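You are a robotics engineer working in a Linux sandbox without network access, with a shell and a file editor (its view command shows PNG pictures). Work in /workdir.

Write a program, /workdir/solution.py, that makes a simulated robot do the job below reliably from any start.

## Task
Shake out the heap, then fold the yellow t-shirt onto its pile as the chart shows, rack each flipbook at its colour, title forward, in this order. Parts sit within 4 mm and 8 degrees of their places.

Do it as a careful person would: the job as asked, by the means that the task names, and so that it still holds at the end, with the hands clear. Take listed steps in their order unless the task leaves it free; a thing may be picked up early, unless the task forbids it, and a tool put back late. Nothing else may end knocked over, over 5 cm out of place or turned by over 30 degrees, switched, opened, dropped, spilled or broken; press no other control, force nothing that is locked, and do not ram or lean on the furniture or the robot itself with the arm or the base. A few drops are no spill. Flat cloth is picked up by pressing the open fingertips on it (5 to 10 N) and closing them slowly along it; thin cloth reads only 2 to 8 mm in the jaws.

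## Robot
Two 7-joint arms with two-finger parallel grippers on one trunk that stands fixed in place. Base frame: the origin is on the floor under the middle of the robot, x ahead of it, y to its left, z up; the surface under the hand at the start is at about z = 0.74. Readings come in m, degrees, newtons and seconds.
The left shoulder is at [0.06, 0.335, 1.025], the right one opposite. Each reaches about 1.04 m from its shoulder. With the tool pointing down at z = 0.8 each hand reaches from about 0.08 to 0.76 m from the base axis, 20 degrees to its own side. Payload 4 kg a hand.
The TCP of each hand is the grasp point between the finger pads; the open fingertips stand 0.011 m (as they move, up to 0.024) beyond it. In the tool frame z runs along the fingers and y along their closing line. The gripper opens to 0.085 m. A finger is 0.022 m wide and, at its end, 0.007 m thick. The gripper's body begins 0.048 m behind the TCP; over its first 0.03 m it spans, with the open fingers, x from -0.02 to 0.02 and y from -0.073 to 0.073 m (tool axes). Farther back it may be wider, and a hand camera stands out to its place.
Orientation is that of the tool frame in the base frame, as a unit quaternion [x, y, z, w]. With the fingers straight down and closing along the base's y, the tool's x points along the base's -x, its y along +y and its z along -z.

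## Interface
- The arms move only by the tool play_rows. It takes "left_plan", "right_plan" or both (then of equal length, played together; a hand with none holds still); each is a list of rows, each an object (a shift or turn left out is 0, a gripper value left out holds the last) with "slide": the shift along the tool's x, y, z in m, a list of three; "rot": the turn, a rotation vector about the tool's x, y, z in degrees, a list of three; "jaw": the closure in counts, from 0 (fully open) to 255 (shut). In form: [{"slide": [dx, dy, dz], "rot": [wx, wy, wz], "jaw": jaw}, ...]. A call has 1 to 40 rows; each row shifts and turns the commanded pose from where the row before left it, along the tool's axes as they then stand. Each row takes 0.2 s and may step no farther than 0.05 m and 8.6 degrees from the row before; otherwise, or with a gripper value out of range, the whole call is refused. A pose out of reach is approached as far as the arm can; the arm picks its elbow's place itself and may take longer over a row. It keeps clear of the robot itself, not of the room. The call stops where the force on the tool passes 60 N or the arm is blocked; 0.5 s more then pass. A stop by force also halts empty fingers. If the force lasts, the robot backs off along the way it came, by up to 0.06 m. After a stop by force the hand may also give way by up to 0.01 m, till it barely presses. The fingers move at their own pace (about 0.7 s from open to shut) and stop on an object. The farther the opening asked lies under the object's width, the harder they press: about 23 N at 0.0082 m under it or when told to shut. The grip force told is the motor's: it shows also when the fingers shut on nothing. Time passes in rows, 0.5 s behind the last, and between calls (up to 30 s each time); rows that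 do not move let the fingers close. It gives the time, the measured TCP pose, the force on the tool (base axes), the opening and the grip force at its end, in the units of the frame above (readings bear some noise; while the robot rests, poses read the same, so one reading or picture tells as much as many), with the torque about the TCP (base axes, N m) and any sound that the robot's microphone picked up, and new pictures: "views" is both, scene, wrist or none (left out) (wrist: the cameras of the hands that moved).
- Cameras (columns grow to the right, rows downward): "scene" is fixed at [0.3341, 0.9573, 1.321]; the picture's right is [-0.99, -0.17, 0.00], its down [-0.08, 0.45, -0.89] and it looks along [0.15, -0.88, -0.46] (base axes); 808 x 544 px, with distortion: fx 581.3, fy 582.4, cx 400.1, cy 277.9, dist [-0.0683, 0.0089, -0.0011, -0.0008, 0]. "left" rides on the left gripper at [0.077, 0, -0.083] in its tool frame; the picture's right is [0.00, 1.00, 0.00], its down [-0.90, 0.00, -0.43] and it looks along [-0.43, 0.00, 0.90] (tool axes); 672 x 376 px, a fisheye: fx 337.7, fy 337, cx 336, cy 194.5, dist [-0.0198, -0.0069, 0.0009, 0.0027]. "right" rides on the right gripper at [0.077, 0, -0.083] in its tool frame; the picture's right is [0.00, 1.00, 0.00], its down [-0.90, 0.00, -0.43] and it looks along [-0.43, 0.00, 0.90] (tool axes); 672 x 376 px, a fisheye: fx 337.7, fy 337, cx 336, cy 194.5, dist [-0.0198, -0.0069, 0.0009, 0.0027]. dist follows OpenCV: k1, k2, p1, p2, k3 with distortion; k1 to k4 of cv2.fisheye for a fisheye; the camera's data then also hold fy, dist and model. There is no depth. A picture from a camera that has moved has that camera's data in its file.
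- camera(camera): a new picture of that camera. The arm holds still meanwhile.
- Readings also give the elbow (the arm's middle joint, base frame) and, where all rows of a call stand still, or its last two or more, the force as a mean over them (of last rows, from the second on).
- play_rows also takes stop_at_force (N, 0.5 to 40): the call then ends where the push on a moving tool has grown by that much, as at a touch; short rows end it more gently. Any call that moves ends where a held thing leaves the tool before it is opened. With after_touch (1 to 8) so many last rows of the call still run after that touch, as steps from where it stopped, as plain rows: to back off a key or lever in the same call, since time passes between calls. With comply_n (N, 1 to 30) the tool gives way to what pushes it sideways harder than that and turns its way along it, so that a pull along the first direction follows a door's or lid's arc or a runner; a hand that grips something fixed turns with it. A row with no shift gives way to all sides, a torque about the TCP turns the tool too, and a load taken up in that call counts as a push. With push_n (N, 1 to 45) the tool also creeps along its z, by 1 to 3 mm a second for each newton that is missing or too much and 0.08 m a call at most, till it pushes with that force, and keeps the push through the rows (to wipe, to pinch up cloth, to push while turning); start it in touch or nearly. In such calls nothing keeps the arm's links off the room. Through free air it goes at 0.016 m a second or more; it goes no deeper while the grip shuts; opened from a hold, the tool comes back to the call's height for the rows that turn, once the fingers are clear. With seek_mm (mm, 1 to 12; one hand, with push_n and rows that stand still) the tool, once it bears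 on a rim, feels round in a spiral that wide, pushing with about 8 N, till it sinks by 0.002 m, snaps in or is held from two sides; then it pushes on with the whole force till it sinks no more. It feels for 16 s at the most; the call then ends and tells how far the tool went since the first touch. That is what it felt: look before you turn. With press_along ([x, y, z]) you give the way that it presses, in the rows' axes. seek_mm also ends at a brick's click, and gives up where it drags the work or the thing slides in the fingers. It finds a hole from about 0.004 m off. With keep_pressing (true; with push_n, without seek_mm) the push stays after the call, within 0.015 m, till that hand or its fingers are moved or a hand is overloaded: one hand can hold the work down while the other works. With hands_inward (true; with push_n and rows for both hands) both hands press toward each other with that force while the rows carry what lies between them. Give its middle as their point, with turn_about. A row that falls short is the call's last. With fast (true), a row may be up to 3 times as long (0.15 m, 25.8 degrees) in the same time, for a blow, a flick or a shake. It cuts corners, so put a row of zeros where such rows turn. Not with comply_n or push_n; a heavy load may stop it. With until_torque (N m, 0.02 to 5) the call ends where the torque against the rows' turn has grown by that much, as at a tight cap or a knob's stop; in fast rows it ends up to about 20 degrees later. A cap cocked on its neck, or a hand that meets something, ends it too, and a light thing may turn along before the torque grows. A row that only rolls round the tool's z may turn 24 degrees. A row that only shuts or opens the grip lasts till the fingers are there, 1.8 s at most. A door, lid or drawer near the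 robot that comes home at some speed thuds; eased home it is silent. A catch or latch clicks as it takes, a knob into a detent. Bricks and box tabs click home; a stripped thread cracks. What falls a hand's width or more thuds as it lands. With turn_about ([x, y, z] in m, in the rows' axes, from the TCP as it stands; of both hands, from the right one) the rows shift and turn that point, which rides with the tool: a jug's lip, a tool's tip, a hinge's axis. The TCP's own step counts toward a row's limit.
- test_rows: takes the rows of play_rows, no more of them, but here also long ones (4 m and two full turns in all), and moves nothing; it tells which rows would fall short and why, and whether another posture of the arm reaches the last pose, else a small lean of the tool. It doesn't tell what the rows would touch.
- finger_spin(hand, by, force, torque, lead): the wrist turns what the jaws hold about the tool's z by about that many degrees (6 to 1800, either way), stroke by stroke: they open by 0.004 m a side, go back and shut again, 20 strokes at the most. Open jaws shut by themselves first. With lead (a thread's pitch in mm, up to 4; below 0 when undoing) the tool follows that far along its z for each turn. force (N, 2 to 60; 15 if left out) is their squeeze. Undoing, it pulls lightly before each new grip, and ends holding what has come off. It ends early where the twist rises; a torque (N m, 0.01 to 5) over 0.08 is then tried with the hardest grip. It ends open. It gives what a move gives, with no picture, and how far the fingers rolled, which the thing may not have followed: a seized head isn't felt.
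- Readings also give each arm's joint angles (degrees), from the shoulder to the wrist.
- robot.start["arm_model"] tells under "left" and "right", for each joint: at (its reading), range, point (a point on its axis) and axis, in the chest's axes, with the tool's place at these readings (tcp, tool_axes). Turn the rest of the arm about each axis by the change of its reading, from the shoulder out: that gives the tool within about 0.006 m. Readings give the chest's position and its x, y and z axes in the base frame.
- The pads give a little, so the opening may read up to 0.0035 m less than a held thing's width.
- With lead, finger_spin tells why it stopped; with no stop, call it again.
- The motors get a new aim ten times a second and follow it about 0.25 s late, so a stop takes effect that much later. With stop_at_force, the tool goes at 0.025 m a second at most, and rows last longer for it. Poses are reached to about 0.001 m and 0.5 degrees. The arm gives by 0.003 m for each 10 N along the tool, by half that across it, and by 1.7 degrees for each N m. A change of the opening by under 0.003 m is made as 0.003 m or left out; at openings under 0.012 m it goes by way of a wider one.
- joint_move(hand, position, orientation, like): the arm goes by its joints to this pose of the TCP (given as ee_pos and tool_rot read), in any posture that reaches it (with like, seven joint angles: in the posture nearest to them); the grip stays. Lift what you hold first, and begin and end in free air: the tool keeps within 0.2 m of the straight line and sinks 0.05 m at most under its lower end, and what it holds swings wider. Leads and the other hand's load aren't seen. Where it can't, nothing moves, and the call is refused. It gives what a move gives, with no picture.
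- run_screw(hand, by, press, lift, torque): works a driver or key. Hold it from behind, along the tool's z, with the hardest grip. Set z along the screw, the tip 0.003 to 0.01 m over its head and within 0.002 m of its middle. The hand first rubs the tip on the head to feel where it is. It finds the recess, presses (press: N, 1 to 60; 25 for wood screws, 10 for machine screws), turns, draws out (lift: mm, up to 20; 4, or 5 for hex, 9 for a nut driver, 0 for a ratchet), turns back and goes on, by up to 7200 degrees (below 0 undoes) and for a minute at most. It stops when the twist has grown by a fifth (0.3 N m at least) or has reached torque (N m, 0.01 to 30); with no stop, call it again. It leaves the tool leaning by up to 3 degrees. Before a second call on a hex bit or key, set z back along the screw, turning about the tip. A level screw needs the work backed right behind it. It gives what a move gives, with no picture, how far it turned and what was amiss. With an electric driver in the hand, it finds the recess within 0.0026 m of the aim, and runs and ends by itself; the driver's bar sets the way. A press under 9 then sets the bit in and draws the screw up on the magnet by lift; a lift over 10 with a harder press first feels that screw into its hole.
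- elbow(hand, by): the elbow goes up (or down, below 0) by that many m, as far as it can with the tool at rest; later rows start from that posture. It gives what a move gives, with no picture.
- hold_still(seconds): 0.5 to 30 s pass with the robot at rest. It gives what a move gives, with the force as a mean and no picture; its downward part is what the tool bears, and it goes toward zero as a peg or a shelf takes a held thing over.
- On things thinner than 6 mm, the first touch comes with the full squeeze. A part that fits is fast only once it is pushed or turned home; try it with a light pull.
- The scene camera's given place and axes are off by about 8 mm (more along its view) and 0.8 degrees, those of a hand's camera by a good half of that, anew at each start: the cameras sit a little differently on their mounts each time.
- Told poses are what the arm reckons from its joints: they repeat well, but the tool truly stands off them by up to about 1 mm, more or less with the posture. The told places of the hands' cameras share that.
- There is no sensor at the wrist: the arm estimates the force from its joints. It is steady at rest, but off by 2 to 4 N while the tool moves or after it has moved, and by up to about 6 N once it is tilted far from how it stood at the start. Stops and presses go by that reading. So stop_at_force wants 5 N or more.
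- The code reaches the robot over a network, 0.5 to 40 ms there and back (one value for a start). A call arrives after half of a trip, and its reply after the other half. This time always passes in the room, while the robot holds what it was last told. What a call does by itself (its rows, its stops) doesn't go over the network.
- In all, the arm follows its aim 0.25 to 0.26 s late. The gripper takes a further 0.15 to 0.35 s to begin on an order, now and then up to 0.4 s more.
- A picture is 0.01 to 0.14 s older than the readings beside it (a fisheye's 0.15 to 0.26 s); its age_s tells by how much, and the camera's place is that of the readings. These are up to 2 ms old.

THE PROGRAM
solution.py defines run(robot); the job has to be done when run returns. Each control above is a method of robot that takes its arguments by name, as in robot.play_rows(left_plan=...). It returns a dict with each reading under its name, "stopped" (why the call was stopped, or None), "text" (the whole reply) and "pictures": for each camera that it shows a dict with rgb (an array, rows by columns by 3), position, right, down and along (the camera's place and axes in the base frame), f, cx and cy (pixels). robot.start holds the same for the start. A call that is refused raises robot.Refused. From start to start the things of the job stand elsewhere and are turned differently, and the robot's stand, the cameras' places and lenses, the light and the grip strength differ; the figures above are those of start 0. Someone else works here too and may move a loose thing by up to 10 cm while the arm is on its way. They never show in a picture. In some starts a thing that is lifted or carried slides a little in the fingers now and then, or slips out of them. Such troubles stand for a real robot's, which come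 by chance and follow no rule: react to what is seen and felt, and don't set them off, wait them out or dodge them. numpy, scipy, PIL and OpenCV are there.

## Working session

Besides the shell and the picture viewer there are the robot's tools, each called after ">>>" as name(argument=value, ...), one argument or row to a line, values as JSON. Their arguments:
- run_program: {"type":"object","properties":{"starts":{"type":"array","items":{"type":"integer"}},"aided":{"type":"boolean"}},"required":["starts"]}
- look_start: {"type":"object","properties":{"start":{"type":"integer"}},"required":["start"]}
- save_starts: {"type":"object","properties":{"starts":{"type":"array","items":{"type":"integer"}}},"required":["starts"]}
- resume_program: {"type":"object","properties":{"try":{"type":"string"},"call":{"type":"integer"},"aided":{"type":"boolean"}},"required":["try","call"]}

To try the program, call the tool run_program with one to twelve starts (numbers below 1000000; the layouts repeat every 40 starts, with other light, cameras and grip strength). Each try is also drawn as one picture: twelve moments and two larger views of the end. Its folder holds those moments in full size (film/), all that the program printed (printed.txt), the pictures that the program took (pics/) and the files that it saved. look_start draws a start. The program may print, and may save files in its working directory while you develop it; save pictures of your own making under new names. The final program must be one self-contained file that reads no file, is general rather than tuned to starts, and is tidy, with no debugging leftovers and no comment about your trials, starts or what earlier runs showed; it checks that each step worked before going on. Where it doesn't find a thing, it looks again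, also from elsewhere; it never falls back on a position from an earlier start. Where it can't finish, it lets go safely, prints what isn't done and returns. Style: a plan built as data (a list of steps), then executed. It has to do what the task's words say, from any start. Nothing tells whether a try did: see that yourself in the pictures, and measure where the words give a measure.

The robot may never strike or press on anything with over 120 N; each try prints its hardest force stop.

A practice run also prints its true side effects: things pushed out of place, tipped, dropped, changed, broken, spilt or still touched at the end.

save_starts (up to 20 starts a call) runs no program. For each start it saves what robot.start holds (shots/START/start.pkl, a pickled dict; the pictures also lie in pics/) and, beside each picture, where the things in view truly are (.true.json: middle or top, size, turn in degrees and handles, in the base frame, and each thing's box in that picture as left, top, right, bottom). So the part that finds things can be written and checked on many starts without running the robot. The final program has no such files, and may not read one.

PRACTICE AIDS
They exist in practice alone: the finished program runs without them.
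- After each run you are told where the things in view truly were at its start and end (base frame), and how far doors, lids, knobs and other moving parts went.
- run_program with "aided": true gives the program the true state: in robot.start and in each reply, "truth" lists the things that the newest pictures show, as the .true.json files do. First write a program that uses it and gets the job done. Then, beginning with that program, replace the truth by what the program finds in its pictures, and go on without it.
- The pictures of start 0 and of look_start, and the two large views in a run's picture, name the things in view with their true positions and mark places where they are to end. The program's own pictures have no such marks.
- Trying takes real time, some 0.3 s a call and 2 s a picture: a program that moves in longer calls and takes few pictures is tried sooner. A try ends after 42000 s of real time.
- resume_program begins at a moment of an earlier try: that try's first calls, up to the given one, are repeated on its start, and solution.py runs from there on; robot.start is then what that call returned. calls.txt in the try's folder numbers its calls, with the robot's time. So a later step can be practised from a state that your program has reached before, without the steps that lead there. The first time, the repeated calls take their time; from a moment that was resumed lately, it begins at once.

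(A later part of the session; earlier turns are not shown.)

```bash
cd /workdir; cat src/parts/50_findshirt.py src/parts/60_survey.py
```

```text
# ---------------------------------------------------------------- finding the shirt and the pile

class Shape:
    """The outline of a piece of yellow cloth, seen from above."""

    def __init__(self, patch, mask, views=()):
        self.patch, self.mask, self.views = patch, mask, views
        contours = cv2.findContours(mask.astype(np.uint8), cv2.RETR_EXTERNAL, cv2.CHAIN_APPROX_NONE)[0]
        columns, rows = max(contours, key=len)[:, 0].T
        self.outline = patch.point(rows, columns)
        self.inside = patch.points[mask]
        self.centre = self.inside.mean(0)
        self.area = mask.sum() * patch.pitch ** 2

    def side_edge(self, frame, ahead, side, band=0.01):
        """How far the cloth reaches to one side of the frame's axis, that far along it."""
        local = frame.local(self.outline)
        across = side * local[np.abs(local[:, 0] - ahead) < band, 1]
        return across.max() if len(across) else 0.0

    def end_edge(self, frame, left, end, band=0.01):
        """How far along the frame's axis the cloth's far (+1) or near (-1) end lies."""
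        local = frame.local(self.outline)
        along = end * local[np.abs(local[:, 1] - left) < band, 0]
        return end * along.max() if len(along) else 0.0

    def straightened(self, frame, stations):
        """The frame moved onto the line midway between the cloth's sides at these stations."""
        middles = [(self.side_edge(frame, at, 1, 0.004) - self.side_edge(frame, at, -1, 0.004)) / 2 for at in stations]
        slope, offset = np.polyfit(stations, middles, 1)
        return frame.moved(0.0, offset, np.degrees(np.arctan(slope)))

    def long_axis(self, way):
        """The frame in the middle of the convex hull, along its length and roughly this way."""
        hull = cv2.convexHull(cv2.findNonZero(self.mask.astype(np.uint8)))
        inside = self.patch.points[cv2.fillConvexPoly(np.zeros(self.mask.shape, np.uint8), hull, 1) > 0]
        axis = np.linalg.eigh(np.cov(inside[:, :2].T))[1][:, 1]
        return Frame(inside.mean(0), heading_of(axis * np.sign(axis @ way)))

    def farthest(self, point, near=None):
        """The outline's farthest spot from a point; with `near`, of its part about that place."""
        part = self.outline if near is None else self.outline[np.linalg.norm(self.outline - near, axis=1) < 0.1]
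        return part[np.linalg.norm((part - point)[:, :2], axis=1).argmax()]

    def nearest(self, point):
        return self.inside[np.linalg.norm((self.inside - point)[:, :2], axis=1).argmin()]

    def inset(self, tip, by):
        """A point that far into the cloth from a tip of its outline."""
        near = self.inside[np.linalg.norm((self.inside - tip)[:, :2], axis=1) < 0.05]
        return at_height(tip + by * unit(at_height(near.mean(0) - tip, 0.0)), TABLE)


def yellow_shapes(views, patch):
    """The pieces of cloth that the views agree on, largest first."""
    shown, denied = np.zeros((2, *patch.points.shape[:2]), bool)
    for view in views:
        colours, seen = view.sample(patch.points)
        tint, light = tint_of(cv2.GaussianBlur(colours, (0, 0), 0.7)), colours.sum(-1)
        seen &= light > 70
        plain = seen & (tint < 0.7)
        if plain.any():
            wood = np.median(tint[plain & (light >= np.percentile(light[plain], 60))])
            glare = np.clip((colours[..., 1] - 215) / 40, 0, 1)
            yellow = tint > np.maximum(wood + 0.38 - 0.25 * glare, 0.43)
            shown |= seen & yellow
            denied |= seen & ~yellow
    labels, count = ndimage.label(ndimage.binary_opening(shown & ~denied, np.ones((3, 3))))
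    masks = [ndimage.binary_fill_holes(labels == label) for label in range(1, count + 1)
             if np.sum(labels == label) * patch.pitch ** 2 > 0.011]
    return sorted((Shape(patch, mask, views) for mask in masks), key=lambda shape: -shape.area)


def on_grey(shape):
    """The share of a shape's surroundings that is grey board."""
    ring = ndimage.binary_dilation(shape.mask, iterations=7) & ~ndimage.binary_dilation(shape.mask, iterations=2)
    colours, seen = shape.views[0].sample(shape.patch.points)
    grey = (tint_of(colours) < 0.15) & (colours.sum(-1) < 560)
    return np.sum(grey & ring & seen) / max(1, np.sum(ring & seen))


def box_of(shape, heading):
    """The frame, length and width of the smallest rectangle round a shape, turned near `heading`."""
    boxes = []
    for by in np.arange(-30, 30.1, 0.5):
        frame = Frame(shape.centre, heading + by)
        local = frame.local(shape.outline)
        low, high = local.min(0), local.max(0)
        boxes.append((frame.moved(*(low + high) / 2), *(high - low)))
    return min(boxes, key=lambda box: box[1] * box[2])


def fit_hem(shape, headings, depth):
    """How badly a flat, free hem end fits at best, and the frame in its middle that points out of the shirt."""
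    fits = []
    for heading in headings:
        frame = Frame(shape.centre, heading)
        ahead, left = frame.local(shape.outline).T
        front = np.median(ahead[ahead > ahead.max() - 0.025])
        end = ahead > front - depth
        middle, half = (left[end].max() + left[end].min()) / 2, np.ptp(left[end]) / 2
        miss = np.minimum(np.abs(ahead[end] - front), np.abs(np.abs(left[end] - middle) - BODY_HALF))
        fits.append((np.sqrt(np.mean(miss ** 2)) + 0.3 * abs(half - BODY_HALF), frame.moved(front, middle)))
    return min(fits, key=lambda fit: fit[0])


def through_collar(shape, frame):
    """The shirt's frame, turned about its hem to start midway between the collar's tips where both show."""
    local = frame.local(shape.outline)
    parts = [local[np.abs(side * local[:, 1] - COLLAR_HALF) < 0.032] for side in (1, -1)]
    if not all(len(part) for part in parts):
        return frame
    left, right = (part[part[:, 0] < part[:, 0].min() + 0.003].mean(0) for part in parts)
    middle = frame.point(*(left + right) / 2)
    plausible = np.linalg.norm(left - right - (0.0, 2 * COLLAR_HALF)) < 0.018 and abs(left[0]) < 0.04
    return Frame(middle, heading_of(frame.point(SHIRT_LONG) - middle)) if plausible else frame


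def shows_print(shape, frame):
    """Whether the drawing on the shirt's front shows, given the frame at its collar."""
    patch = Patch(frame.moved(0.165), 0.06, 0.055, shape.patch.z, 0.001)
    shares = []
    for view in shape.views:
        colours, seen = view.sample(patch.points)
        light = cv2.GaussianBlur(colours[..., :2].sum(-1), (0, 0), 0.8)
        lines = light < 0.86 * cv2.morphologyEx(light, cv2.MORPH_CLOSE, np.ones((7, 7), np.uint8))
        shares.append(np.sum(lines & seen) / max(1, seen.sum()))
    print("print share", shares)
    return max(shares) > 0.006


def flat_frame(shape, hem):
    """The frame from the collar toward the hem, if the whole body lies flat and both sleeves are out."""
    frame = shape.straightened(hem.moved(-SHIRT_LONG), np.linspace(0.25, 0.39, 8))
    collar = np.mean([shape.end_edge(frame, side * 0.05, -1, 0.02) for side in (1, -1)])
    frame = frame.moved(collar)
    length = shape.end_edge(frame, 0.0, 1, 0.1)
    shoulders = [shape.end_edge(frame, side * 0.11, -1) for side in (1, -1)]
    sleeves = [shape.side_edge(frame, 0.13, side, 0.04) for side in (1, -1)]
    waist = [shape.side_edge(frame, at, side) for at in (0.25, 0.32) for side in (1, -1)]
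    print("flat?", length, np.round(shoulders, 3), np.round(sleeves, 3), np.round(waist, 3), frame.origin, frame.heading)
    whole = abs(length - SHIRT_LONG) < 0.022 and max(shoulders) < 0.06 and min(sleeves) > BODY_HALF + 0.01
    return frame if whole and np.ptp(waist) < 0.025 else None
# ---------------------------------------------------------------- survey

# Camera places, from what they look at: ahead, left, height, and the tool's heading.
CALIBRATION_STATIONS = ((0, 0.11, 0.28, -70), (0.03, 0.06, 0.25, -30), (0, 0, 0.32, 0),
                        (0.06, -0.05, 0.25, 30), (0, -0.11, 0.28, 70))
SEARCH_STATIONS = np.array([(-0.11, 0.1, 0.27, -20), (0.12, 0.1, 0.27, -20), (0.12, -0.1, 0.27, 20),
                            (-0.11, -0.1, 0.27, 20)])


class Job:
    """The robot and what has been found out about the work."""

    def __init__(self, robot):
        self.rig = Rig(robot)
        self.rack = self.colours = self.pile = None
        self.work = None        # frame of the free table, where the collar is to lie
        self.shirt = None       # frame of the spread shirt, from its collar toward its hem
        self.last_seen = None   # where to look for the shirt first
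        self.spread = None      # its shape as it lay spread
        self.holding = set()    # the hands that have cloth in them
        self.filled = []        # for each pocket, whether it was seen to hold its book
        self.astray = set()     # the pockets whose books have been taken up and not seated


def nearer_hand(point):
    return min(HANDS, key=lambda hand: np.linalg.norm(point - SHOULDER[hand]))


def look_down(job, hand, frame, height):
    target = frame.point(0.0)
    job.rig.travel(hand, *sight(hand, target + height * UP, target, frame.heading))
    job.rig.settle()
    return job.rig.look(hand)


def views_round(job, hand, target, stations=CALIBRATION_STATIONS):
    """Pictures of a spot from several sides."""
    views = []
    for ahead, left, height, heading in stations:
        job.rig.travel(hand, *sight(hand, target + vec(ahead, left, height), target, heading))
        job.rig.settle()
        views.append(job.rig.look(hand))
    return views


def overviews(job, hand):
    """Pictures from high above one place after another on a hand's side of the table."""
    for ahead, aside in ((0.53, 0.31), (0.5, 0.6), (0.5, 0.02), (0.75, 0.3), (0.36, 0.3)):
        yield look_down(job, hand, Frame(vec(ahead, SIDE[hand] * aside)), 0.52)


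def survey_rack(job):
    for view in overviews(job, "left"):
        rough = spot_rack(view)
        if rough:
            job.work = rough.moved(-0.236, -0.35)
            park(job, "right")
            near = look_down(job, "left", rough.moved(-0.03), 0.34)
            rough = spot_rack(near)
        if rough:
            views = [view, near] + views_round(job, "left", rough.point(-0.05, 0, TABLE + 0.05))
            measured = measure_rack(near, calibrate_by_dots(views, calibrate_by_dots(views, rough)))
            if measured and all(colour is not None for colour in measured[1]):
                job.rack, job.colours = measured
                return
    raise Trouble("the rack is not to be seen")


def look_at_pile(job, around, z):
    view = look_down(job, "right", around.moved(-0.025), 0.4)
    shapes = yellow_shapes([view], Patch(around, 0.17, 0.16, z, 0.001))
    return min(shapes, key=lambda shape: np.linalg.norm(around.local(shape.centre)), default=None)


def measure_pile(job, pile):
    """The exact frame of the pile that lies about here, or None."""
    for _ in range(3):
        shape = look_at_pile(job, pile, PILE_TOP - 0.012)
        if shape is None:
            return None
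        (pile, length, width), before = box_of(shape, 0.0), pile
        if np.linalg.norm(pile.origin - before.origin) < 0.006:
            break
    print("pile", pile.origin, pile.heading, length, width)
    return pile if abs(length - FOLDED_LONG) < 0.04 and abs(width - 2 * FOLDED_HALF) < 0.04 else None


def survey_pile(job):
    park(job, "left")
    for view in overviews(job, "right"):
        shapes = yellow_shapes([view], Patch(Frame(view.place), 0.4, 0.65, PILE_TOP - 0.015, 0.002))
        rough = max(shapes, key=on_grey, default=None)
        if rough is None or on_grey(rough) < 0.4:
            continue
        calibrate_by_features([view] + views_round(job, "right", rough.centre + vec(0.04, 0, 0)))
        print("right mount", job.rig.mounts["right"])
        job.pile = measure_pile(job, Frame(rough.centre))
        if job.pile:
            job.last_seen = next((other.centre for other in shapes if other is not rough), job.pile.point(0.3))
            job.work = work_frame(job)
            return
    raise Trouble("the pile is not to be seen")


def work_frame(job):
    """The free table between pile and rack: midway, but with room for a hand beside the books."""
    gap = -job.rack.local(job.pile.origin)[1]
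    return job.rack.moved(-0.236, -np.clip(gap / 2 - 0.005, 0.328, 0.36))


def park(job, hand):
    """Take a hand out to its own side of the work, unless it is there already."""
    place = job.rig.pose(hand)[0]
    if SIDE[hand] * job.work.local(place)[1] < 0.3 or place[2] < TABLE + 0.2:
        spot = job.work.point(0.22, SIDE[hand] * 0.38, TABLE + 0.3)
        job.rig.travel(hand, *within_reach(hand, spot, facing(0, 15), give=0.2))


def hide_furniture(job, view):
    view.hide(job.pile, 0.13, 0.108, PILE_TOP)
    view.hide(job.rack.moved(-0.076), 0.165, 0.08, BOARD_TOP + BOOK_TALL)
    return view


def observe(job, focus, offsets=(0.0,), height=0.5, z=TABLE + 0.008):
    """The shirt's shape from above `focus`, or None; several sideways offsets see round the fingers."""
    eye = nearer_hand(focus)
    park(job, OTHER[eye])
    views = []
    for left in offsets:
        views.append(hide_furniture(job, look_down(job, eye, Frame(focus).moved(-0.02, left), height)))
    shapes = yellow_shapes(views, Patch(Frame(focus), 0.36, 0.42, z, 0.002))
    return shapes[0] if shapes else None


def find_shirt(job):
    """The shirt's shape, wherever it lies."""
    foci = [job.last_seen] + [job.work.point(*spot) for spot in ((0.2, 0), (0.45, -0.35), (0.45, 0.1), (0.2, 0.45))]
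    for focus in foci:
        for _ in range(3):
            shape = observe(job, focus, (0.11, -0.11), z=TABLE + 0.004)
            if shape is None:
                break
            job.last_seen = shape.centre
            if np.linalg.norm((shape.centre - focus)[:2]) < 0.11:
                return shape
            focus = shape.centre
    raise Trouble("the shirt is not to be seen")
```

```bash
cd /workdir; cat src/parts/62_cloth.py src/parts/64_spread.py src/parts/66_fold.py
```

```text
# ---------------------------------------------------------------- handling cloth

HOVER = 0.15
PINCH_JAW = 175


def has_cloth(job, hand):
    return 0.0004 < job.rig.opening(hand) < 0.025


def check_hold(job):
    for hand in job.holding:
        if not has_cloth(job, hand):
            raise Trouble(f"the {hand} hand lost the shirt")


def press_and_pinch(job, hand, point, axes, jaw):
    """Press the open fingertips on the cloth, shut them, and shut them home just above the table."""
    rig = job.rig
    rig.follow({hand: [(*tips_at(point, axes, clear), jaw) for clear in (0.03, 0.004)]})
    rig.call("play_rows", **{hand + "_plan": [{"jaw": jaw}] * 2 + [{"jaw": SHUT}]}, push_n=7,
             press_along=(axes.T @ -UP).tolist())
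    rig.aims.pop(hand, None)
    rig.move({hand: rig.shifted(hand, 0.02 * UP)})
    rig.jaws({hand: SHUT})


def pinch(job, grips, jaw=PINCH_JAW, clear=None):
    """Pinch the cloth up at {hand: (point, axes)}: by feel, or with the fingertips `clear` of the table."""
    rig = job.rig
    hovers = {hand: within_reach(hand, point + HOVER * UP, axes, give=0.06) for hand, (point, axes) in grips.items()}
    for hand in sorted(HANDS, key=lambda hand: abs(job.work.local(rig.pose(hand)[0])[1])):
        if hand in grips:
            rig.travel(hand, *hovers[hand])
        elif hand not in job.holding:
            park(job, hand)
    if clear is not None:
        rig.follow({hand: [(*tips_at(point, axes, above), jaw) for above in (0.05, clear + 0.01, clear)]
                    for hand, (point, axes) in grips.items()})
        rig.jaws({hand: SHUT for hand in grips})
    for hand, (point, axes) in grips.items():
        for width in (min(jaw, 150), 120):
            if clear is None and width > 120 or not has_cloth(job, hand):
                press_and_pinch(job, hand, point, axes, width)
        if not has_cloth(job, hand):
            raise Missed(f"the {hand} hand got no cloth")
        job.holding.add(hand)


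def carry(job, ways, quick=False):
    """Lead the holding hands along their ways and check that the cloth came along."""
    if quick:
        job.rig.dash(ways)
    else:
        job.rig.follow(ways, twist=8.4)
    check_hold(job)


def release(job, away=None, jaw=165, hands=None):
    """Open the holding hands and draw them up, each first a little along its own way `away`."""
    rig, hands = job.rig, hands or sorted(job.holding)
    job.holding -= set(hands)
    rig.jaws({hand: jaw for hand in hands})
    ways = {}
    for hand in hands:
        aside = away[hand] if away else np.zeros(3)
        rise = max(0.03, TABLE + HOVER + 0.02 - rig.tips(hand)[2])
        top = within_reach(hand, rig.tips(hand) + aside + rise * UP, rig.pose(hand)[1], give=0.1)
        ways[hand] = [rig.shifted(hand, aside + 0.02 * UP), top, (*top, OPEN)]
    rig.follow(ways, step=0.07, twist=16.0, slack=0.03, fast=True)


def abreast(job, stations, toe=0.0):
    """Ways for both hands side by side in the work frame, through (ahead, half their distance, height, lean)."""
    return {hand: [within_reach(hand, job.work.point(ahead, SIDE[hand] * half, TABLE + height),
                                facing(job.work.heading - SIDE[hand] * toe, lean))
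                   for ahead, half, height, lean in stations] for hand in HANDS}


def shake(job, stroke, times):
    """Jerk what the hands hold up and down."""
    ways = {}
    for hand in job.holding:
        high = within_reach(hand, job.rig.tips(hand) + stroke * UP, job.rig.pose(hand)[1], give=0.06)
        ways[hand] = ([high] * 2 + [job.rig.pose(hand)] * 2) * times
    carry(job, ways, quick=True)


def grip_toward(hand, point, inward, lean=12):
    """A grip whose fingers lean into the cloth as far as the arm's own direction allows."""
    heading = bearing(hand, point)
    heading += np.clip(wrap(heading_of(inward) - heading), -20, 20) * (abs(wrap(heading_of(inward) - heading)) < 90)
    return point, facing(heading, lean_for(hand, [point], heading, lean))


def let_go(job):
    """After a trouble: lay down what cloth is held, open the hands and lift them clear."""
    rig = job.rig
    try:
        held = [hand for hand in job.holding if has_cloth(job, hand)]
        if held and max(rig.tips(hand)[2] for hand in held) > TABLE + 0.13:
            middle = np.mean([rig.tips(hand) for hand in job.holding], 0)
            spots = (job.work.point(0.36, 0, max(middle[2], TABLE + 0.3)), job.work.point(0.1, 0, TABLE + 0.07))
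            rig.follow({hand: [within_reach(hand, spot + 0.7 * (rig.tips(hand) - middle), facing(0, 20), give=0.1)
                               for spot in spots] for hand in job.holding}, slack=0.05)
            job.last_seen = job.work.point(0.22)
    except Trouble as trouble:
        print(f"The shirt could not be laid down gently: {trouble}")
    job.holding = set()
    for hand in HANDS:
        try:
            if rig.tips(hand)[2] < TABLE + HOVER + 0.03:
                rig.jaws({hand: jaw_for(rig.opening(hand) + 0.012)})
                top = within_reach(hand, at_height(rig.tips(hand), TABLE + 0.2), rig.pose(hand)[1], give=0.1)
                rig.move({hand: top}, slack=0.05)
            rig.jaws({hand: OPEN})
        except Trouble as trouble:
            print(f"The {hand} hand could not be drawn back: {trouble}")
# ---------------------------------------------------------------- shaking out and spreading

PATIENCE = 1000.0       # seconds after which no new round of spreading begins
CUFF_GRIP = 0.205       # from the shirt's middle to the hands that hold it out by its cuffs


def loose_tip(job, shape):
    """Where to take hold: the far right tip of a shirt that is laid out, or the end of a heap's long axis."""
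    heap = shape.long_axis(vec(-1.0, 1.0))
    ahead, left = heap.local(shape.outline).T
    if shape.area < 0.045 and np.ptp(ahead) < 0.3:
        return heap.point(shape.end_edge(heap, -0.011, 1, 0.005) - 0.013, -0.01)
    ahead, left = job.work.local(shape.outline).T
    beyond = np.maximum(ahead - 0.44, np.linalg.norm(shape.outline - SHOULDER["right"], axis=1) - 0.98)
    return shape.inset(shape.outline[(ahead - 2 * left - 10 * np.maximum(beyond, 0)).argmax()], 0.022)


def off_board(job, point):
    """The point, moved to the left as far as the fingers need to clear the pile's board."""
    ahead, left = job.pile.local(point)
    return job.pile.point(ahead, max(left, BESIDE_PILE + 0.004)) if abs(ahead) < 0.17 and left > 0.09 else point


def glance(job, ahead):
    """The shape of the shirt that the right hand holds on the table, as the left hand sees it."""
    rig, work = job.rig, job.work
    job.last_seen = work.point(ahead, -0.05)
    rig.move({"left": sight("left", work.point(ahead - 0.02, 0.11, TABLE + 0.42), work.point(ahead, 0.05))},
             step=0.07, twist=14.0, fast=True)
    view = hide_furniture(job, rig.look("left"))
    shapes = yellow_shapes([view], Patch(work.moved(ahead, -0.03), 0.25, 0.33, TABLE + 0.004, 0.002))
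    if not shapes:
        raise Trouble("the held shirt is not to be seen")
    return shapes[0]


def shake_and_drag(job, shape, point):
    """Shake the shirt by one point in the right hand and drag it out long across the table."""
    def aloft(ahead, left, height, lean):
        spot = job.work.point(ahead, left, TABLE + height)
        return within_reach("right", spot, facing(bearing("right", spot), lean), give=0.2)

    grip = grip_toward("right", off_board(job, point), shape.centre - point, 15)
    lift = [within_reach("right", grip[0] + 0.25 * UP, grip[1], give=0.1), aloft(0.33, -0.05, 0.52, 50)]
    drag = [aloft(0.33, 0.16, 0.48, 45), aloft(0.37, -0.2, 0.09, 15), aloft(0.37, -0.3, 0.045, 15)]
    park(job, "left")
    pinch(job, {"right": grip})
    carry(job, {"right": lift})
    shake(job, 0.11, 2)
    carry(job, {"right": drag})


def shake_and_lay(job, half):
    """Shake the shirt between both hands, `half` to each side, and lay it down toward the robot."""
    rig = job.rig
    lift = {hand: [within_reach(hand, rig.tips(hand) + 0.11 * UP, rig.pose(hand)[1], give=0.04)] for hand in HANDS}
    hang = abreast(job, [(0.36, half, 0.4, 30)], toe=10)
    lay = abreast(job, [(0.42, half, 0.31, 30), (0.16, half - 0.02, 0.08, 15), (0.075, min(half, 0.18), 0.025, 10)], toe=10)
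    carry(job, {hand: lift[hand] + hang[hand] for hand in HANDS})
    shake(job, 0.09, 2)
    carry(job, lay)


def shake_out(job, shape, point):
    """Keep one point in the right hand while the left takes tips, until the shirt has hung by both cuffs."""
    rig, work = job.rig, job.work
    shake_and_drag(job, shape, point)
    shape = glance(job, 0.34)
    tip = shape.inset(shape.farthest(rig.tips("right")), 0.024)
    grip = grip_toward("left", tip, tip - SHOULDER["left"], 10)
    for lays in range(4):
        pinch(job, {"left": grip})
        half = np.linalg.norm(rig.tips("left") - rig.tips("right")) / 2
        shake_and_lay(job, min(half + 0.03, CUFF_GRIP) if lays else half + 0.004)
        held = rig.tips("left")
        release(job, jaw=140, hands=["left"])
        shape = glance(job, 0.24)
        miss, hem = fit_hem(shape, work.heading + np.arange(-14, 15, 2), 0.16)
        corners = [np.linalg.norm((shape.outline - hem.point(0, side * BODY_HALF))[:, :2], axis=1).min() for side in (1, -1)]
        far = shape.outline[work.local(shape.outline)[:, 0].argmax()]
        print("lay", lays, round(half, 3), "miss", round(miss, 4), np.round(corners, 3), work.local(far), work.local(shape.centre))
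        if miss < 0.015 and max(corners) < 0.019:
            break
        if miss < 0.018:
            tip = shape.inset(shape.nearest(held), 0.008)
        elif work.local(far)[1] > work.local(shape.centre)[1]:
            tip = shape.inset(shape.farthest(rig.tips("right"), near=far), 0.024)
        else:
            break
        grip = grip_toward("left", tip, shape.centre - tip)
    release(job, jaw=140)


def lay_by_hem(job, shape, hem):
    """Lift the shirt by its hem corners, shake it and lay it down away from the robot."""
    local, grips = hem.local(shape.outline), {}
    for hand, side in SIDE.items():
        ahead, left = local[(local[:, 0] + side * local[:, 1] - 9 * (local[:, 0] < -0.07)).argmax()]
        point = hem.point(ahead - 0.02, left - side * 0.02)
        heading = (hem.heading + bearing(hand, point)) / 2
        grips[hand] = point, facing(heading, lean_for(hand, [point], heading, 15))
    half = np.linalg.norm(grips["left"][0] - grips["right"][0]) / 2 + 0.003
    start = np.mean([job.work.local(point)[0] for point, _ in grips.values()])
    lift = abreast(job, [(start - 0.05, half, 0.12, 15), (0.17, half, 0.46, 15)])
    lay = abreast(job, [(0.0, half, 0.42, 5), (0.32, half, 0.07, 20), (0.415, half, 0.006, 20)])
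    pinch(job, grips, clear=0.0015)
    carry(job, lift)
    shake(job, 0.06, 1)
    carry(job, lay)
    release(job)
    job.last_seen = job.work.point(0.2)


def spread_shirt(job):
    """Look, and take the next step toward a shirt that lies flat, face down, with its collar near."""
    work, hem_lays = job.work, 0
    while job.rig.state["time"] < PATIENCE:
        shape = find_shirt(job)
        miss, hem = fit_hem(shape, work.heading + np.arange(-50, 51, 2), 0.09)
        print("hem miss", miss, hem.heading)
        flat = flat_frame(shape, hem) if miss < 0.013 else None
        if flat and shows_print(shape, flat):
            cuff = shape.outline[flat.local(shape.outline)[:, 1].argmax()]
            shake_out(job, shape, shape.inset(cuff, 0.018))
            hem_lays = 0
        elif flat and abs(flat.heading - work.heading) < 8 and abs(work.local(flat.point(SLEEVE_AT))[1]) < 0.022:
            job.shirt, job.spread = flat, shape
            return
        elif miss < 0.013 and hem_lays < 2:
            lay_by_hem(job, shape, hem)
            hem_lays += 1
        else:
            shake_out(job, shape, loose_tip(job, shape))
            hem_lays = 0
    raise Trouble("the shirt would not lie flat")
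# ---------------------------------------------------------------- folding and stacking

SIDE_FOLD_AT = 0.086    # from the shirt's middle
FOLD_SLACK = 0.02       # the cloth that the bend of a side fold takes up
HEM_OVERLAP = 0.008
FOLD_ROLL = 0.018       # what the hem's fold takes from the length until it is patted flat


def look_at_shirt(job, ahead, height=0.5, z=TABLE + 0.01):
    shape = observe(job, job.shirt.point(ahead), height=height, z=z)
    if shape is None:
        raise Trouble("the shirt is not where it was")
    job.last_seen, job.shirt = shape.centre, through_collar(shape, job.shirt)
    return shape


def side_moves(job, side, sleeve, corner):
    """Share a side between the hands: the far hand takes the hem's corner or, if that is too far, the sleeve."""
    near, far = HANDS[::side]

    def move(hand, points, inward, lean):
        heading = job.shirt.heading - SIDE[hand] * inward
        return *points, (heading, lean_for(hand, points, heading, lean))

    across = {hand: abs(bearing(hand, job.shirt.point(SLEEVE_AT)) - job.shirt.heading) for hand in HANDS}
    for inward in (20, 28, 36):
        reaching = move(far, corner, inward, 15)
        if reaching[2][1] <= 20 + inward:
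            return {near: move(near, sleeve, max(20, 2 * across[near] - 90), 20), far: reaching}
    return {far: move(far, sleeve, across[far] + 6, 40), near: move(near, corner, 10, 25)}


def fold_over(job, side, moves, clear):
    """Pinch the shirt's side and carry it over in arcs; `moves` gives each hand's start, end and grip."""
    grips, arcs = {}, {}
    for hand, (start, end, (heading, lean)) in moves.items():
        grips[hand] = start, facing(heading, lean)
        arcs[hand] = []
        for share in np.arange(1, 7) / 6:
            height = 0.37 * np.linalg.norm(end - start) * np.sin(np.pi * share) + 0.02 * share
            spot = (start + end) / 2 + (start - end) / 2 * np.cos(np.pi * share) + height * UP
            turned = heading + 1.5 * share * (job.shirt.heading - heading)
            upright = share * abs(heading - job.shirt.heading) / 170
            arcs[hand].append(within_reach(hand, spot, tilted(facing(turned), heading, lean * (1 - upright))))
    pinch(job, grips, clear=clear)
    carry(job, arcs)
    release(job, {hand: -side * 0.02 * job.shirt.axes[:, 1] for hand in moves}, jaw=185)


def fold_alone(job, side, start, end, lean, clear):
    """Carry one point of a side over, with the hand that reaches it best."""
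    leans = {hand: lean_for(hand, [start, end], job.shirt.heading, lean) for hand in HANDS}
    hand = min(HANDS, key=lambda hand: leans[hand] - 15 * (SIDE[hand] == side))
    fold_over(job, side, {hand: (start, end, (job.shirt.heading, leans[hand]))}, clear)


def room_beside(job, side):
    """How far from the shirt's middle a hand can pinch a sleeve, clear of the books or the pile's board."""
    spot = job.shirt.point(SLEEVE_AT)
    if side > 0:
        return -job.rack.local(spot)[1] - 0.07 - 0.082
    return job.pile.local(spot)[1] - BESIDE_PILE


def fold_side(job, side):
    """Fold one side in by its sleeve and its hem corner, both at once."""
    shape, shirt = look_at_shirt(job, 0.21), job.shirt
    start = min(job.spread.side_edge(shirt, SLEEVE_AT, side, 0.004) - 0.008, room_beside(job, side))
    sleeve = [shirt.point(SLEEVE_AT, side * across) for across in (start, 2 * (SIDE_FOLD_AT + FOLD_SLACK) - start)]
    hem_at = shape.end_edge(shirt, side * 0.125, 1) - 0.02
    tucked = shirt.point(hem_at - 0.014, -side * HEM_OVERLAP)
    corner = [shirt.point(hem_at, side * (shape.side_edge(shirt, hem_at, side) - 0.01)), tucked]
    print("side grips", [move[2] for move in side_moves(job, side, sleeve, corner).values()])
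    fold_over(job, side, side_moves(job, side, sleeve, corner), 0.0015)
    for tucks in range(3):
        shape, shirt = look_at_shirt(job, 0.21), job.shirt
        along, across = (shirt.local(shape.outline) * (1, side)).T
        widest = (across * (along < 0.24)).argmax()
        hem_edge = shape.side_edge(shirt, hem_at, side)
        print("edges", side, round(start, 3), np.round([shape.side_edge(shirt, at, side) for at in (0.07, 0.13, 0.22, 0.31, hem_at)], 3), round(across[widest], 3))
        if across[widest] > SIDE_FOLD_AT + 0.03:
            tuck = [shirt.point(along[widest], side * at) for at in (across[widest] - 0.008, 0.02)]
        elif hem_edge > SIDE_FOLD_AT + 0.005:
            tuck = [shirt.point(hem_at, side * min(2 * hem_edge - BODY_HALF + 0.008, hem_edge - 0.008)), tucked]
        else:
            return
        if tucks < 2:
            fold_alone(job, side, *tuck, 20, 0.0025)
    raise Trouble("the side would not stay folded in")


def fold_hem(job):
    """Take the hem where the side flaps lie on it and lay it down below the collar, turning it over."""
    shape, shirt = look_at_shirt(job, 0.21), job.shirt
    collar, hem = shape.end_edge(shirt, 0.0, -1, 0.07), shape.end_edge(shirt, 0.0, 1, 0.04)
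    start = hem - 0.019
    end = collar + 2 * (FOLDED_LONG + 0.002) - (hem - collar) + 0.019
    left, right = (shape.side_edge(shirt, start - 0.005, side) for side in (1, -1))
    first = (left - right) / 2
    last = (shape.side_edge(shirt, 0.1, 1, 0.04) - shape.side_edge(shirt, 0.1, -1, 0.04)) / 2
    offset, lean = max((left + right) / 2 - 0.016, 0.04), 40
    grips, arcs = {}, {}
    for hand, side in SIDE.items():
        point, heading = shirt.point(start, first + side * offset), shirt.heading - side * 45
        grips[hand] = point, facing(heading, lean_for(hand, [point], heading, lean))
        arcs[hand] = []
        for share in vec(25, 50, 75, 100, 125, 150, 165, 180) / 180:
            ahead = (start + end) / 2 + (start - end) / 2 * np.cos(np.pi * share)
            height = 0.4 * (start - end) * np.sin(np.pi * share) + 0.03 * share
            axes = tilted(facing(heading - side * 75 * share), heading - side * 40 * min(1, 1.5 * share), lean)
            spot = shirt.point(ahead, first + (last - first) * share + side * offset, TABLE + height)
            arcs[hand].append(within_reach(hand, spot, axes))
    pinch(job, grips, jaw=125, clear=0.003)
    carry(job, arcs)
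    release(job, {hand: shirt.axes @ vec(-0.02, 0, 0) for hand in HANDS}, jaw=175)


def plumb_pose(hand, point, heading, lean):
    """The pose at a point that lets held cloth hang plumb: its closing line is level where the arm allows."""
    toward = wrap(bearing(hand, point) - heading)
    changes = grid(np.linspace(0, toward, 21), np.arange(0, 84 - lean, 2)) if abs(toward) < 70 else []
    for by, more in sorted(changes, key=lambda change: np.hypot(change[0], 0.7 * change[1])):
        axes = facing(heading + by, lean + more)
        if stretch(hand, *tips_at(point, axes)) < ARM_SPAN + 0.012 * (lean + more > 70):
            return within_reach(hand, point, axes)
    return within_reach(hand, point, facing(heading, lean), give=0.02)


def stack_shirt(job):
    """Lift the folded shirt by the corners of its fold and lay it, turned over, on the pile."""
    park(job, "left")
    job.pile = measure_pile(job, job.pile) or job.pile
    shape = look_at_shirt(job, 0.12, 0.4, TABLE + 0.02)
    packet, length, width = box_of(shape, job.shirt.heading)
    print("packet", packet.origin, packet.heading, length, width, shape.area / length / width)
    if abs(length + FOLD_ROLL - FOLDED_LONG) > 0.028 or abs(width - 2 * FOLDED_HALF) > 0.03:
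        raise Trouble("the folded shirt is not of the chart's size")
    points = {}
    for hand, side in SIDE.items():
        across = side * (shape.side_edge(packet, length / 2 - 0.035, side) - 0.026)
        points[hand] = packet.point(shape.end_edge(packet, across, 1) - 0.011, across)
    half = np.linalg.norm(points["left"] - points["right"]) / 2 + 0.001
    fold = Frame((points["left"] + points["right"]) / 2, heading_of(points["left"] - points["right"]) - 90)
    splay = {"left": 28, "right": 24}

    def both(frame, ahead, z):
        poses = {}
        for hand, side in SIDE.items():
            point = frame.point(ahead, side * half, z)
            lean = np.interp(np.linalg.norm(point - SHOULDER[hand]), (0.98, 1.04), (splay[hand], 0))
            poses[hand] = plumb_pose(hand, point, frame.heading - side * 90, lean)
        return poses

    pile, reach = job.pile, length / 2
    centred = pile.moved(0.0, np.clip(0.006 - 1.2 * fold.local(job.shirt.origin)[1], -0.018, 0.018))
    cruise = PILE_TOP + length + 0.02
    lift = [both(fold, -0.03, TABLE + 0.08), both(fold, -0.1, TABLE + 0.17), both(fold, -0.13, cruise)]
    lay = [both(centred, reach + 0.025, cruise), both(centred, reach + 0.025, cruise),
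           both(centred, reach + 0.025, PILE_TOP + length - 0.012),
           both(centred, reach - 0.025, PILE_TOP + length - 0.067),
           both(pile, 0.068 - reach, PILE_TOP + 0.045), both(pile, 0.02 - reach, PILE_TOP + 0.014)]
    grips = {}
    for hand, side in SIDE.items():
        heading = packet.heading - side * 90
        grips[hand] = points[hand], facing(heading, lean_for(hand, [points[hand]], heading, splay[hand]))
    pinch(job, grips, jaw=140, clear=0.004)
    carry(job, {hand: [station[hand] for station in lift + lay[:2]] for hand in HANDS})
    job.rig.follow({hand: [station[hand] for station in lay[2:]] for hand in HANDS}, step=0.035)
    check_hold(job)
    release(job, {hand: pile.axes @ vec(-0.012, SIDE[hand] * 0.005, 0) for hand in HANDS}, jaw=160)


def pat_shirt(job, jaw, above):
    """Pat the stacked shirt flat with the fingertips, down to `above` the pile."""
    spots = [job.pile.point(ahead, 0.0, PILE_TOP + above) for ahead in (0.04, 0.01, -0.02, -0.05, -0.08)]
    axes = facing(job.pile.heading, lean_for("right", spots, job.pile.heading))
    park(job, "left")
    job.rig.travel("right", *within_reach("right", spots[0] + 0.13 * UP, axes))
    way = [(*tips_at(spot, axes, clear), jaw) for spot in spots for clear in (0.04, 0.0, 0.0, 0.04)]
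    job.rig.follow({"right": way + [(*within_reach("right", spots[-1] + 0.13 * UP, axes), OPEN)]})


def check_stack(job):
    park(job, "left")
    shape = look_at_pile(job, job.pile, PILE_TOP + 0.012)
    if shape is None:
        raise Trouble("the pile is not to be seen")
    local = job.pile.local(shape.outline)
    print("stacked", local.min(0), local.max(0))
    if (np.abs(local).max(0) - (FOLDED_LONG / 2, FOLDED_HALF)).max() > 0.025:
        raise Trouble("the shirt hangs over its pile")
```

```bash
cd /workdir; cat tmp/body_recover.py; cat tmp/body_full.py; cat src/pack.py; cat src/hook.py; ls runs/031_start61 | head -50
```

```text
def run(robot):
    if '/runs/' not in os.getcwd(): return main.run(robot)
    install(); job = Job(robot); rig = job.rig; s = start_no(); rng = np.random.default_rng(s)
    todo = {s % 3, s % 3 + 3}; follow = main.Rig.follow
    def scene(tag):
        sc = rig.call('camera', camera='scene'); cv2.imwrite('s%03d_%s.jpg' % (N[0], tag), sc['pictures']['scene']['rgb'][:, :, ::-1]); return sc
    def follow2(self, ways, **kw):
        w = ways.get('left'); fr = sys._getframe(1)
        if fr.f_code.co_name == 'carry_book' and len(w) == 3 and fr.f_locals['slot'] in todo:
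            todo.discard(fr.f_locals['slot']); f = rng.uniform(-0.1, 0.9); log('DROP', fr.f_locals['slot'], f)
            if f > 0: w = w[:2] + [(w[1][0] + f * (w[2][0] - w[1][0]), w[1][1]), (*w[2], 60)]
            else: w = [w[0], (w[1][0] + f * (w[1][0] - w[0][0]), w[1][1]), (*w[1], 60), w[2]]
            follow(self, {'left': w}, **kw); self.jaws({'left': OPEN}); raise Trouble('dropped')
        return follow(self, ways, **kw)
    main.Rig.follow = follow2
    fit = main.fit_book
    def fit2(job, slot, others, views, around, reach):
        T = [t for t in rig.state.get('truth') or [] if 'flip' in t['name']]
        if reach < 0.1:
            sc = scene('fit'); T += [t for t in sc.get('truth') or [] if 'flip' in t['name'] and not any(u['centre'] == t['centre'] for u in T)]
        pickle.dump(([dict(v.__dict__) for v in views], job.rack, job.colours, slot, T, around), open('fit%03d_%d.pkl' % (N[0], len(views)), 'wb'))
        sc, mid, ax = fit(job, slot, others, views, around, reach)
        if T:
            tt = min(T, key=lambda t: np.linalg.norm(np.array(t['centre']) - mid))
            log('FIT', slot, 'err', np.round(1000 * (mid - tt['centre']), 1), 'tilt %.0f' % np.degrees(np.arccos(ax[2, 2])), tt['tilt'], 'yaw %.0f' % heading_of(-ax[:, 1]), tt['yaw'])
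        return sc, mid, ax
    main.fit_book = fit2
    for name in ('take_book', 'let_book_go'):
        def wrap_(name, f):
            def g(job, *a):
                try: return f(job, *a)
                finally:
                    if sys._getframe(2).f_code.co_name != 'rack_book': scene(name)
            setattr(main, name, g)
        wrap_(name, getattr(main, name))
    try: log('UNDONE', execute(job, stepped([st for st in PLAN if 'rack' in st.name])))
    except Exception: log(traceback.format_exc())
def run(robot):
    if '/runs/' not in os.getcwd(): return main.run(robot)
    install(); watch(190); job = Job(robot)
    try: log('UNDONE', execute(job, stepped(PLAN)))
    except Exception: log(traceback.format_exc())
"""solution.py = main + hook embedded + a dev run body (argv[1] file)"""
import sys
m=open('/workdir/src/main.py').read(); h=open('/workdir/src/hook.py').read(); body=open(sys.argv[1]).read()
open('/workdir/solution.py','w').write(f'''import sys, types, os
def module(name, source):
    made = sys.modules[name] = types.ModuleType(name); exec(compile(source, name + '.py', 'exec'), made.__dict__)
module('main', {m!r})
module('hook', {h!r})
from hook import *
{body}''')
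"""dev logging around main"""
import sys, os, time, builtins, json, pickle, traceback
if 'main' not in sys.modules: sys.path.insert(0, '/workdir/src')
import numpy as np, cv2
np.set_printoptions(precision=4, suppress=True, linewidth=200)
import main
from main import *
_log = None
def log(*a):
    global _log
    if _log is None: _log = open('log.txt', 'a')
    builtins.print(*a, file=_log, flush=True)
def start_no(): return int(os.getcwd().split('start')[-1].split('_')[0])
def run_no(): return int(os.path.basename(os.getcwd()).split('_')[0])
N = [0]
def install():
    main.print = log
    inner = main.Rig.call
    def call(self, control, **kw):
        t = time.time(); f = sys._getframe(1); names = []
        while f and len(names) < 5:
            if f.f_code.co_filename.endswith(('main.py', 'solution.py')): names.append(f.f_code.co_name)
            f = f.f_back
        try: out = inner(self, control, **kw)
        except main.Trouble as e:
            log('   REFUSED', control, '<'.join(names), str(e)[:300]); raise
        N[0] += 1
        extra = {k: v for k, v in out.items() if not k.startswith(('left_', 'right_', 'chest', 'left j', 'right j')) and k not in ('text', 'truth', 'pictures', 'time', 'stopped', 'taken')}
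        log(N[0], control, kw.get('camera', ''), '<'.join(names), 't %.1f' % self.state['time'], 'real %.0f' % (time.time() - t), out.get('stopped') or '', extra or '')
        for h in main.HANDS:
            if h + '_plan' in kw or kw.get('hand') == h:
                log('      ', h[0], self.pose(h)[0], 'F', self.state[h + '_ft_force'], 'op', self.state[h + '_opening'], self.state[h + '_gripper_force'], 'q', np.round(self.state[h + '_joint angles']).astype(int).tolist())
        if control == 'camera':
            for t_ in out.get('truth') or []:
                if t_['name'] == 'yellow t-shirt': log('       TRUTH', {k: v for k, v in t_.items() if k not in ('name', 'box')})
        return out
    main.Rig.call = call
def load(path, mount=None):
    d = json.load(open(path[:-4] + '.json')); d['rgb'] = cv2.imread(path)[:, :, ::-1].copy()
    return main.View(d, np.zeros(6) if mount is None else mount)
def truth(s):
    T = []
    for c in ('scene', 'left', 'right'):
        try: d = json.load(open(f'/workdir/shots/{s % 40}/pics/000_{c}.true.json'))
        except OSError: continue
        T += [t for t in d['things'] if not any(u['centre'] == t['centre'] for u in T)]
    return T
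def show(path, ims, cols, flip=True):
    ims = [np.clip(i * (255 if i.dtype == bool else 1), 0, 255).astype(np.uint8) for i in ims]
    if flip: ims = [i[::-1, ::-1] for i in ims]
    import cam; cam.save(path, [np.ascontiguousarray(i) for i in ims], cols)
class TimeUp(Exception): pass
def watch(limit_min, scene=('pinch', 'carry', 'release')):
    """scene pictures after cloth moves, overlays of every shape, and a wall-clock limit"""
    t0 = time.time(); K = [0]
    def wrap_(name):
        f = getattr(main, name)
        def g(job, *a, **k):
            if time.time() - t0 > 60 * limit_min: main.PATIENCE = 0
            try: return f(job, *a, **k)
            finally:
                who = sys._getframe(1).f_code.co_name
                if who != 'shake':
                    rgb = job.rig.call('camera', camera='scene')['pictures']['scene']['rgb']
                    cv2.imwrite('s%03d_%s_%s.jpg' % (N[0], who, name), rgb[:, :, ::-1])
        setattr(main, name, g)
    for n in scene: wrap_(n)
    ys = main.yellow_shapes
    def shapes(views, patch):
        out = ys(views, patch)
        im = views[-1].sample(patch.points)[0].copy()
        for sh in out:
            l = patch.frame.local(sh.outline)
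            im[np.round((l[:, 0] - patch.ahead[0]) / patch.pitch).astype(int), np.round((l[:, 1] - patch.left[0]) / patch.pitch).astype(int)] = (0, 0, 255)
        im = np.clip(im, 0, 255).astype(np.uint8)[::-1, ::-1, ::-1].copy()
        cv2.putText(im, '%d@%d' % (start_no(), N[0]), (3, 14), 0, 0.5, (0, 0, 255), 1)
        cv2.imwrite('o%03d.png' % N[0], im)
        pickle.dump(([dict(v.__dict__) for v in views], (patch.frame.origin, patch.frame.heading, patch.ahead[-1], patch.left[-1], patch.z, patch.pitch)), open('v%03d.pkl' % N[0], 'wb'))
        return out
    main.yellow_shapes = shapes
def save_job(job):
    pickle.dump(dict({k: v for k, v in job.__dict__.items() if k != 'rig'}, mounts=job.rig.mounts), open('job%03d.pkl' % N[0], 'wb'))
def load_job(job, path):
    d = pickle.load(open(path, 'rb')); job.rig.mounts.update(d.pop('mounts')); job.__dict__.update(d)
def stepped(plan):
    def w(st):
        def f(job):
            log('STEP', st.name, N[0]); save_job(job)
            try: st.action(job)
            except (ValueError, IndexError): log(traceback.format_exc()); raise
            if st.name.startswith(('pat', 'turn the')): job.rig.call('camera', camera='scene')
        return st._replace(action=f)
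    return [w(s) for s in plan]
def reshape(path):
    vs, (o, h, a, l, z, p) = pickle.load(open(path, 'rb')); views = []
    for d in vs: v = main.View.__new__(main.View); v.__dict__.update(d); views.append(v)
    return views, main.Patch(main.Frame(o, h), a, l, z, p)
calls.txt
film
film.png
fit070_4.pkl
fit083_8.pkl
fit1013_4.pkl
fit1026_8.pkl
fit1046_4.pkl
fit1059_8.pkl
fit1079_4.pkl
fit1092_8.pkl
fit177_4.pkl
fit190_8.pkl
fit253_4.pkl
fit266_8.pkl
fit292_4.pkl
fit305_8.pkl
fit331_4.pkl
fit344_8.pkl
fit370_4.pkl
fit383_8.pkl
fit414_4.pkl
fit427_8.pkl
fit463_4.pkl
fit476_8.pkl
fit501_4.pkl
fit514_8.pkl
fit540_4.pkl
fit553_8.pkl
fit579_4.pkl
fit592_8.pkl
fit618_4.pkl
fit631_8.pkl
fit663_4.pkl
fit676_8.pkl
fit702_4.pkl
fit715_8.pkl
fit741_4.pkl
fit754_8.pkl
fit780_4.pkl
fit793_8.pkl
fit839_4.pkl
fit852_8.pkl
fit918_4.pkl
fit931_8.pkl
fit980_4.pkl
fit993_8.pkl
job000.pkl
job022.pkl
job039.pkl
```

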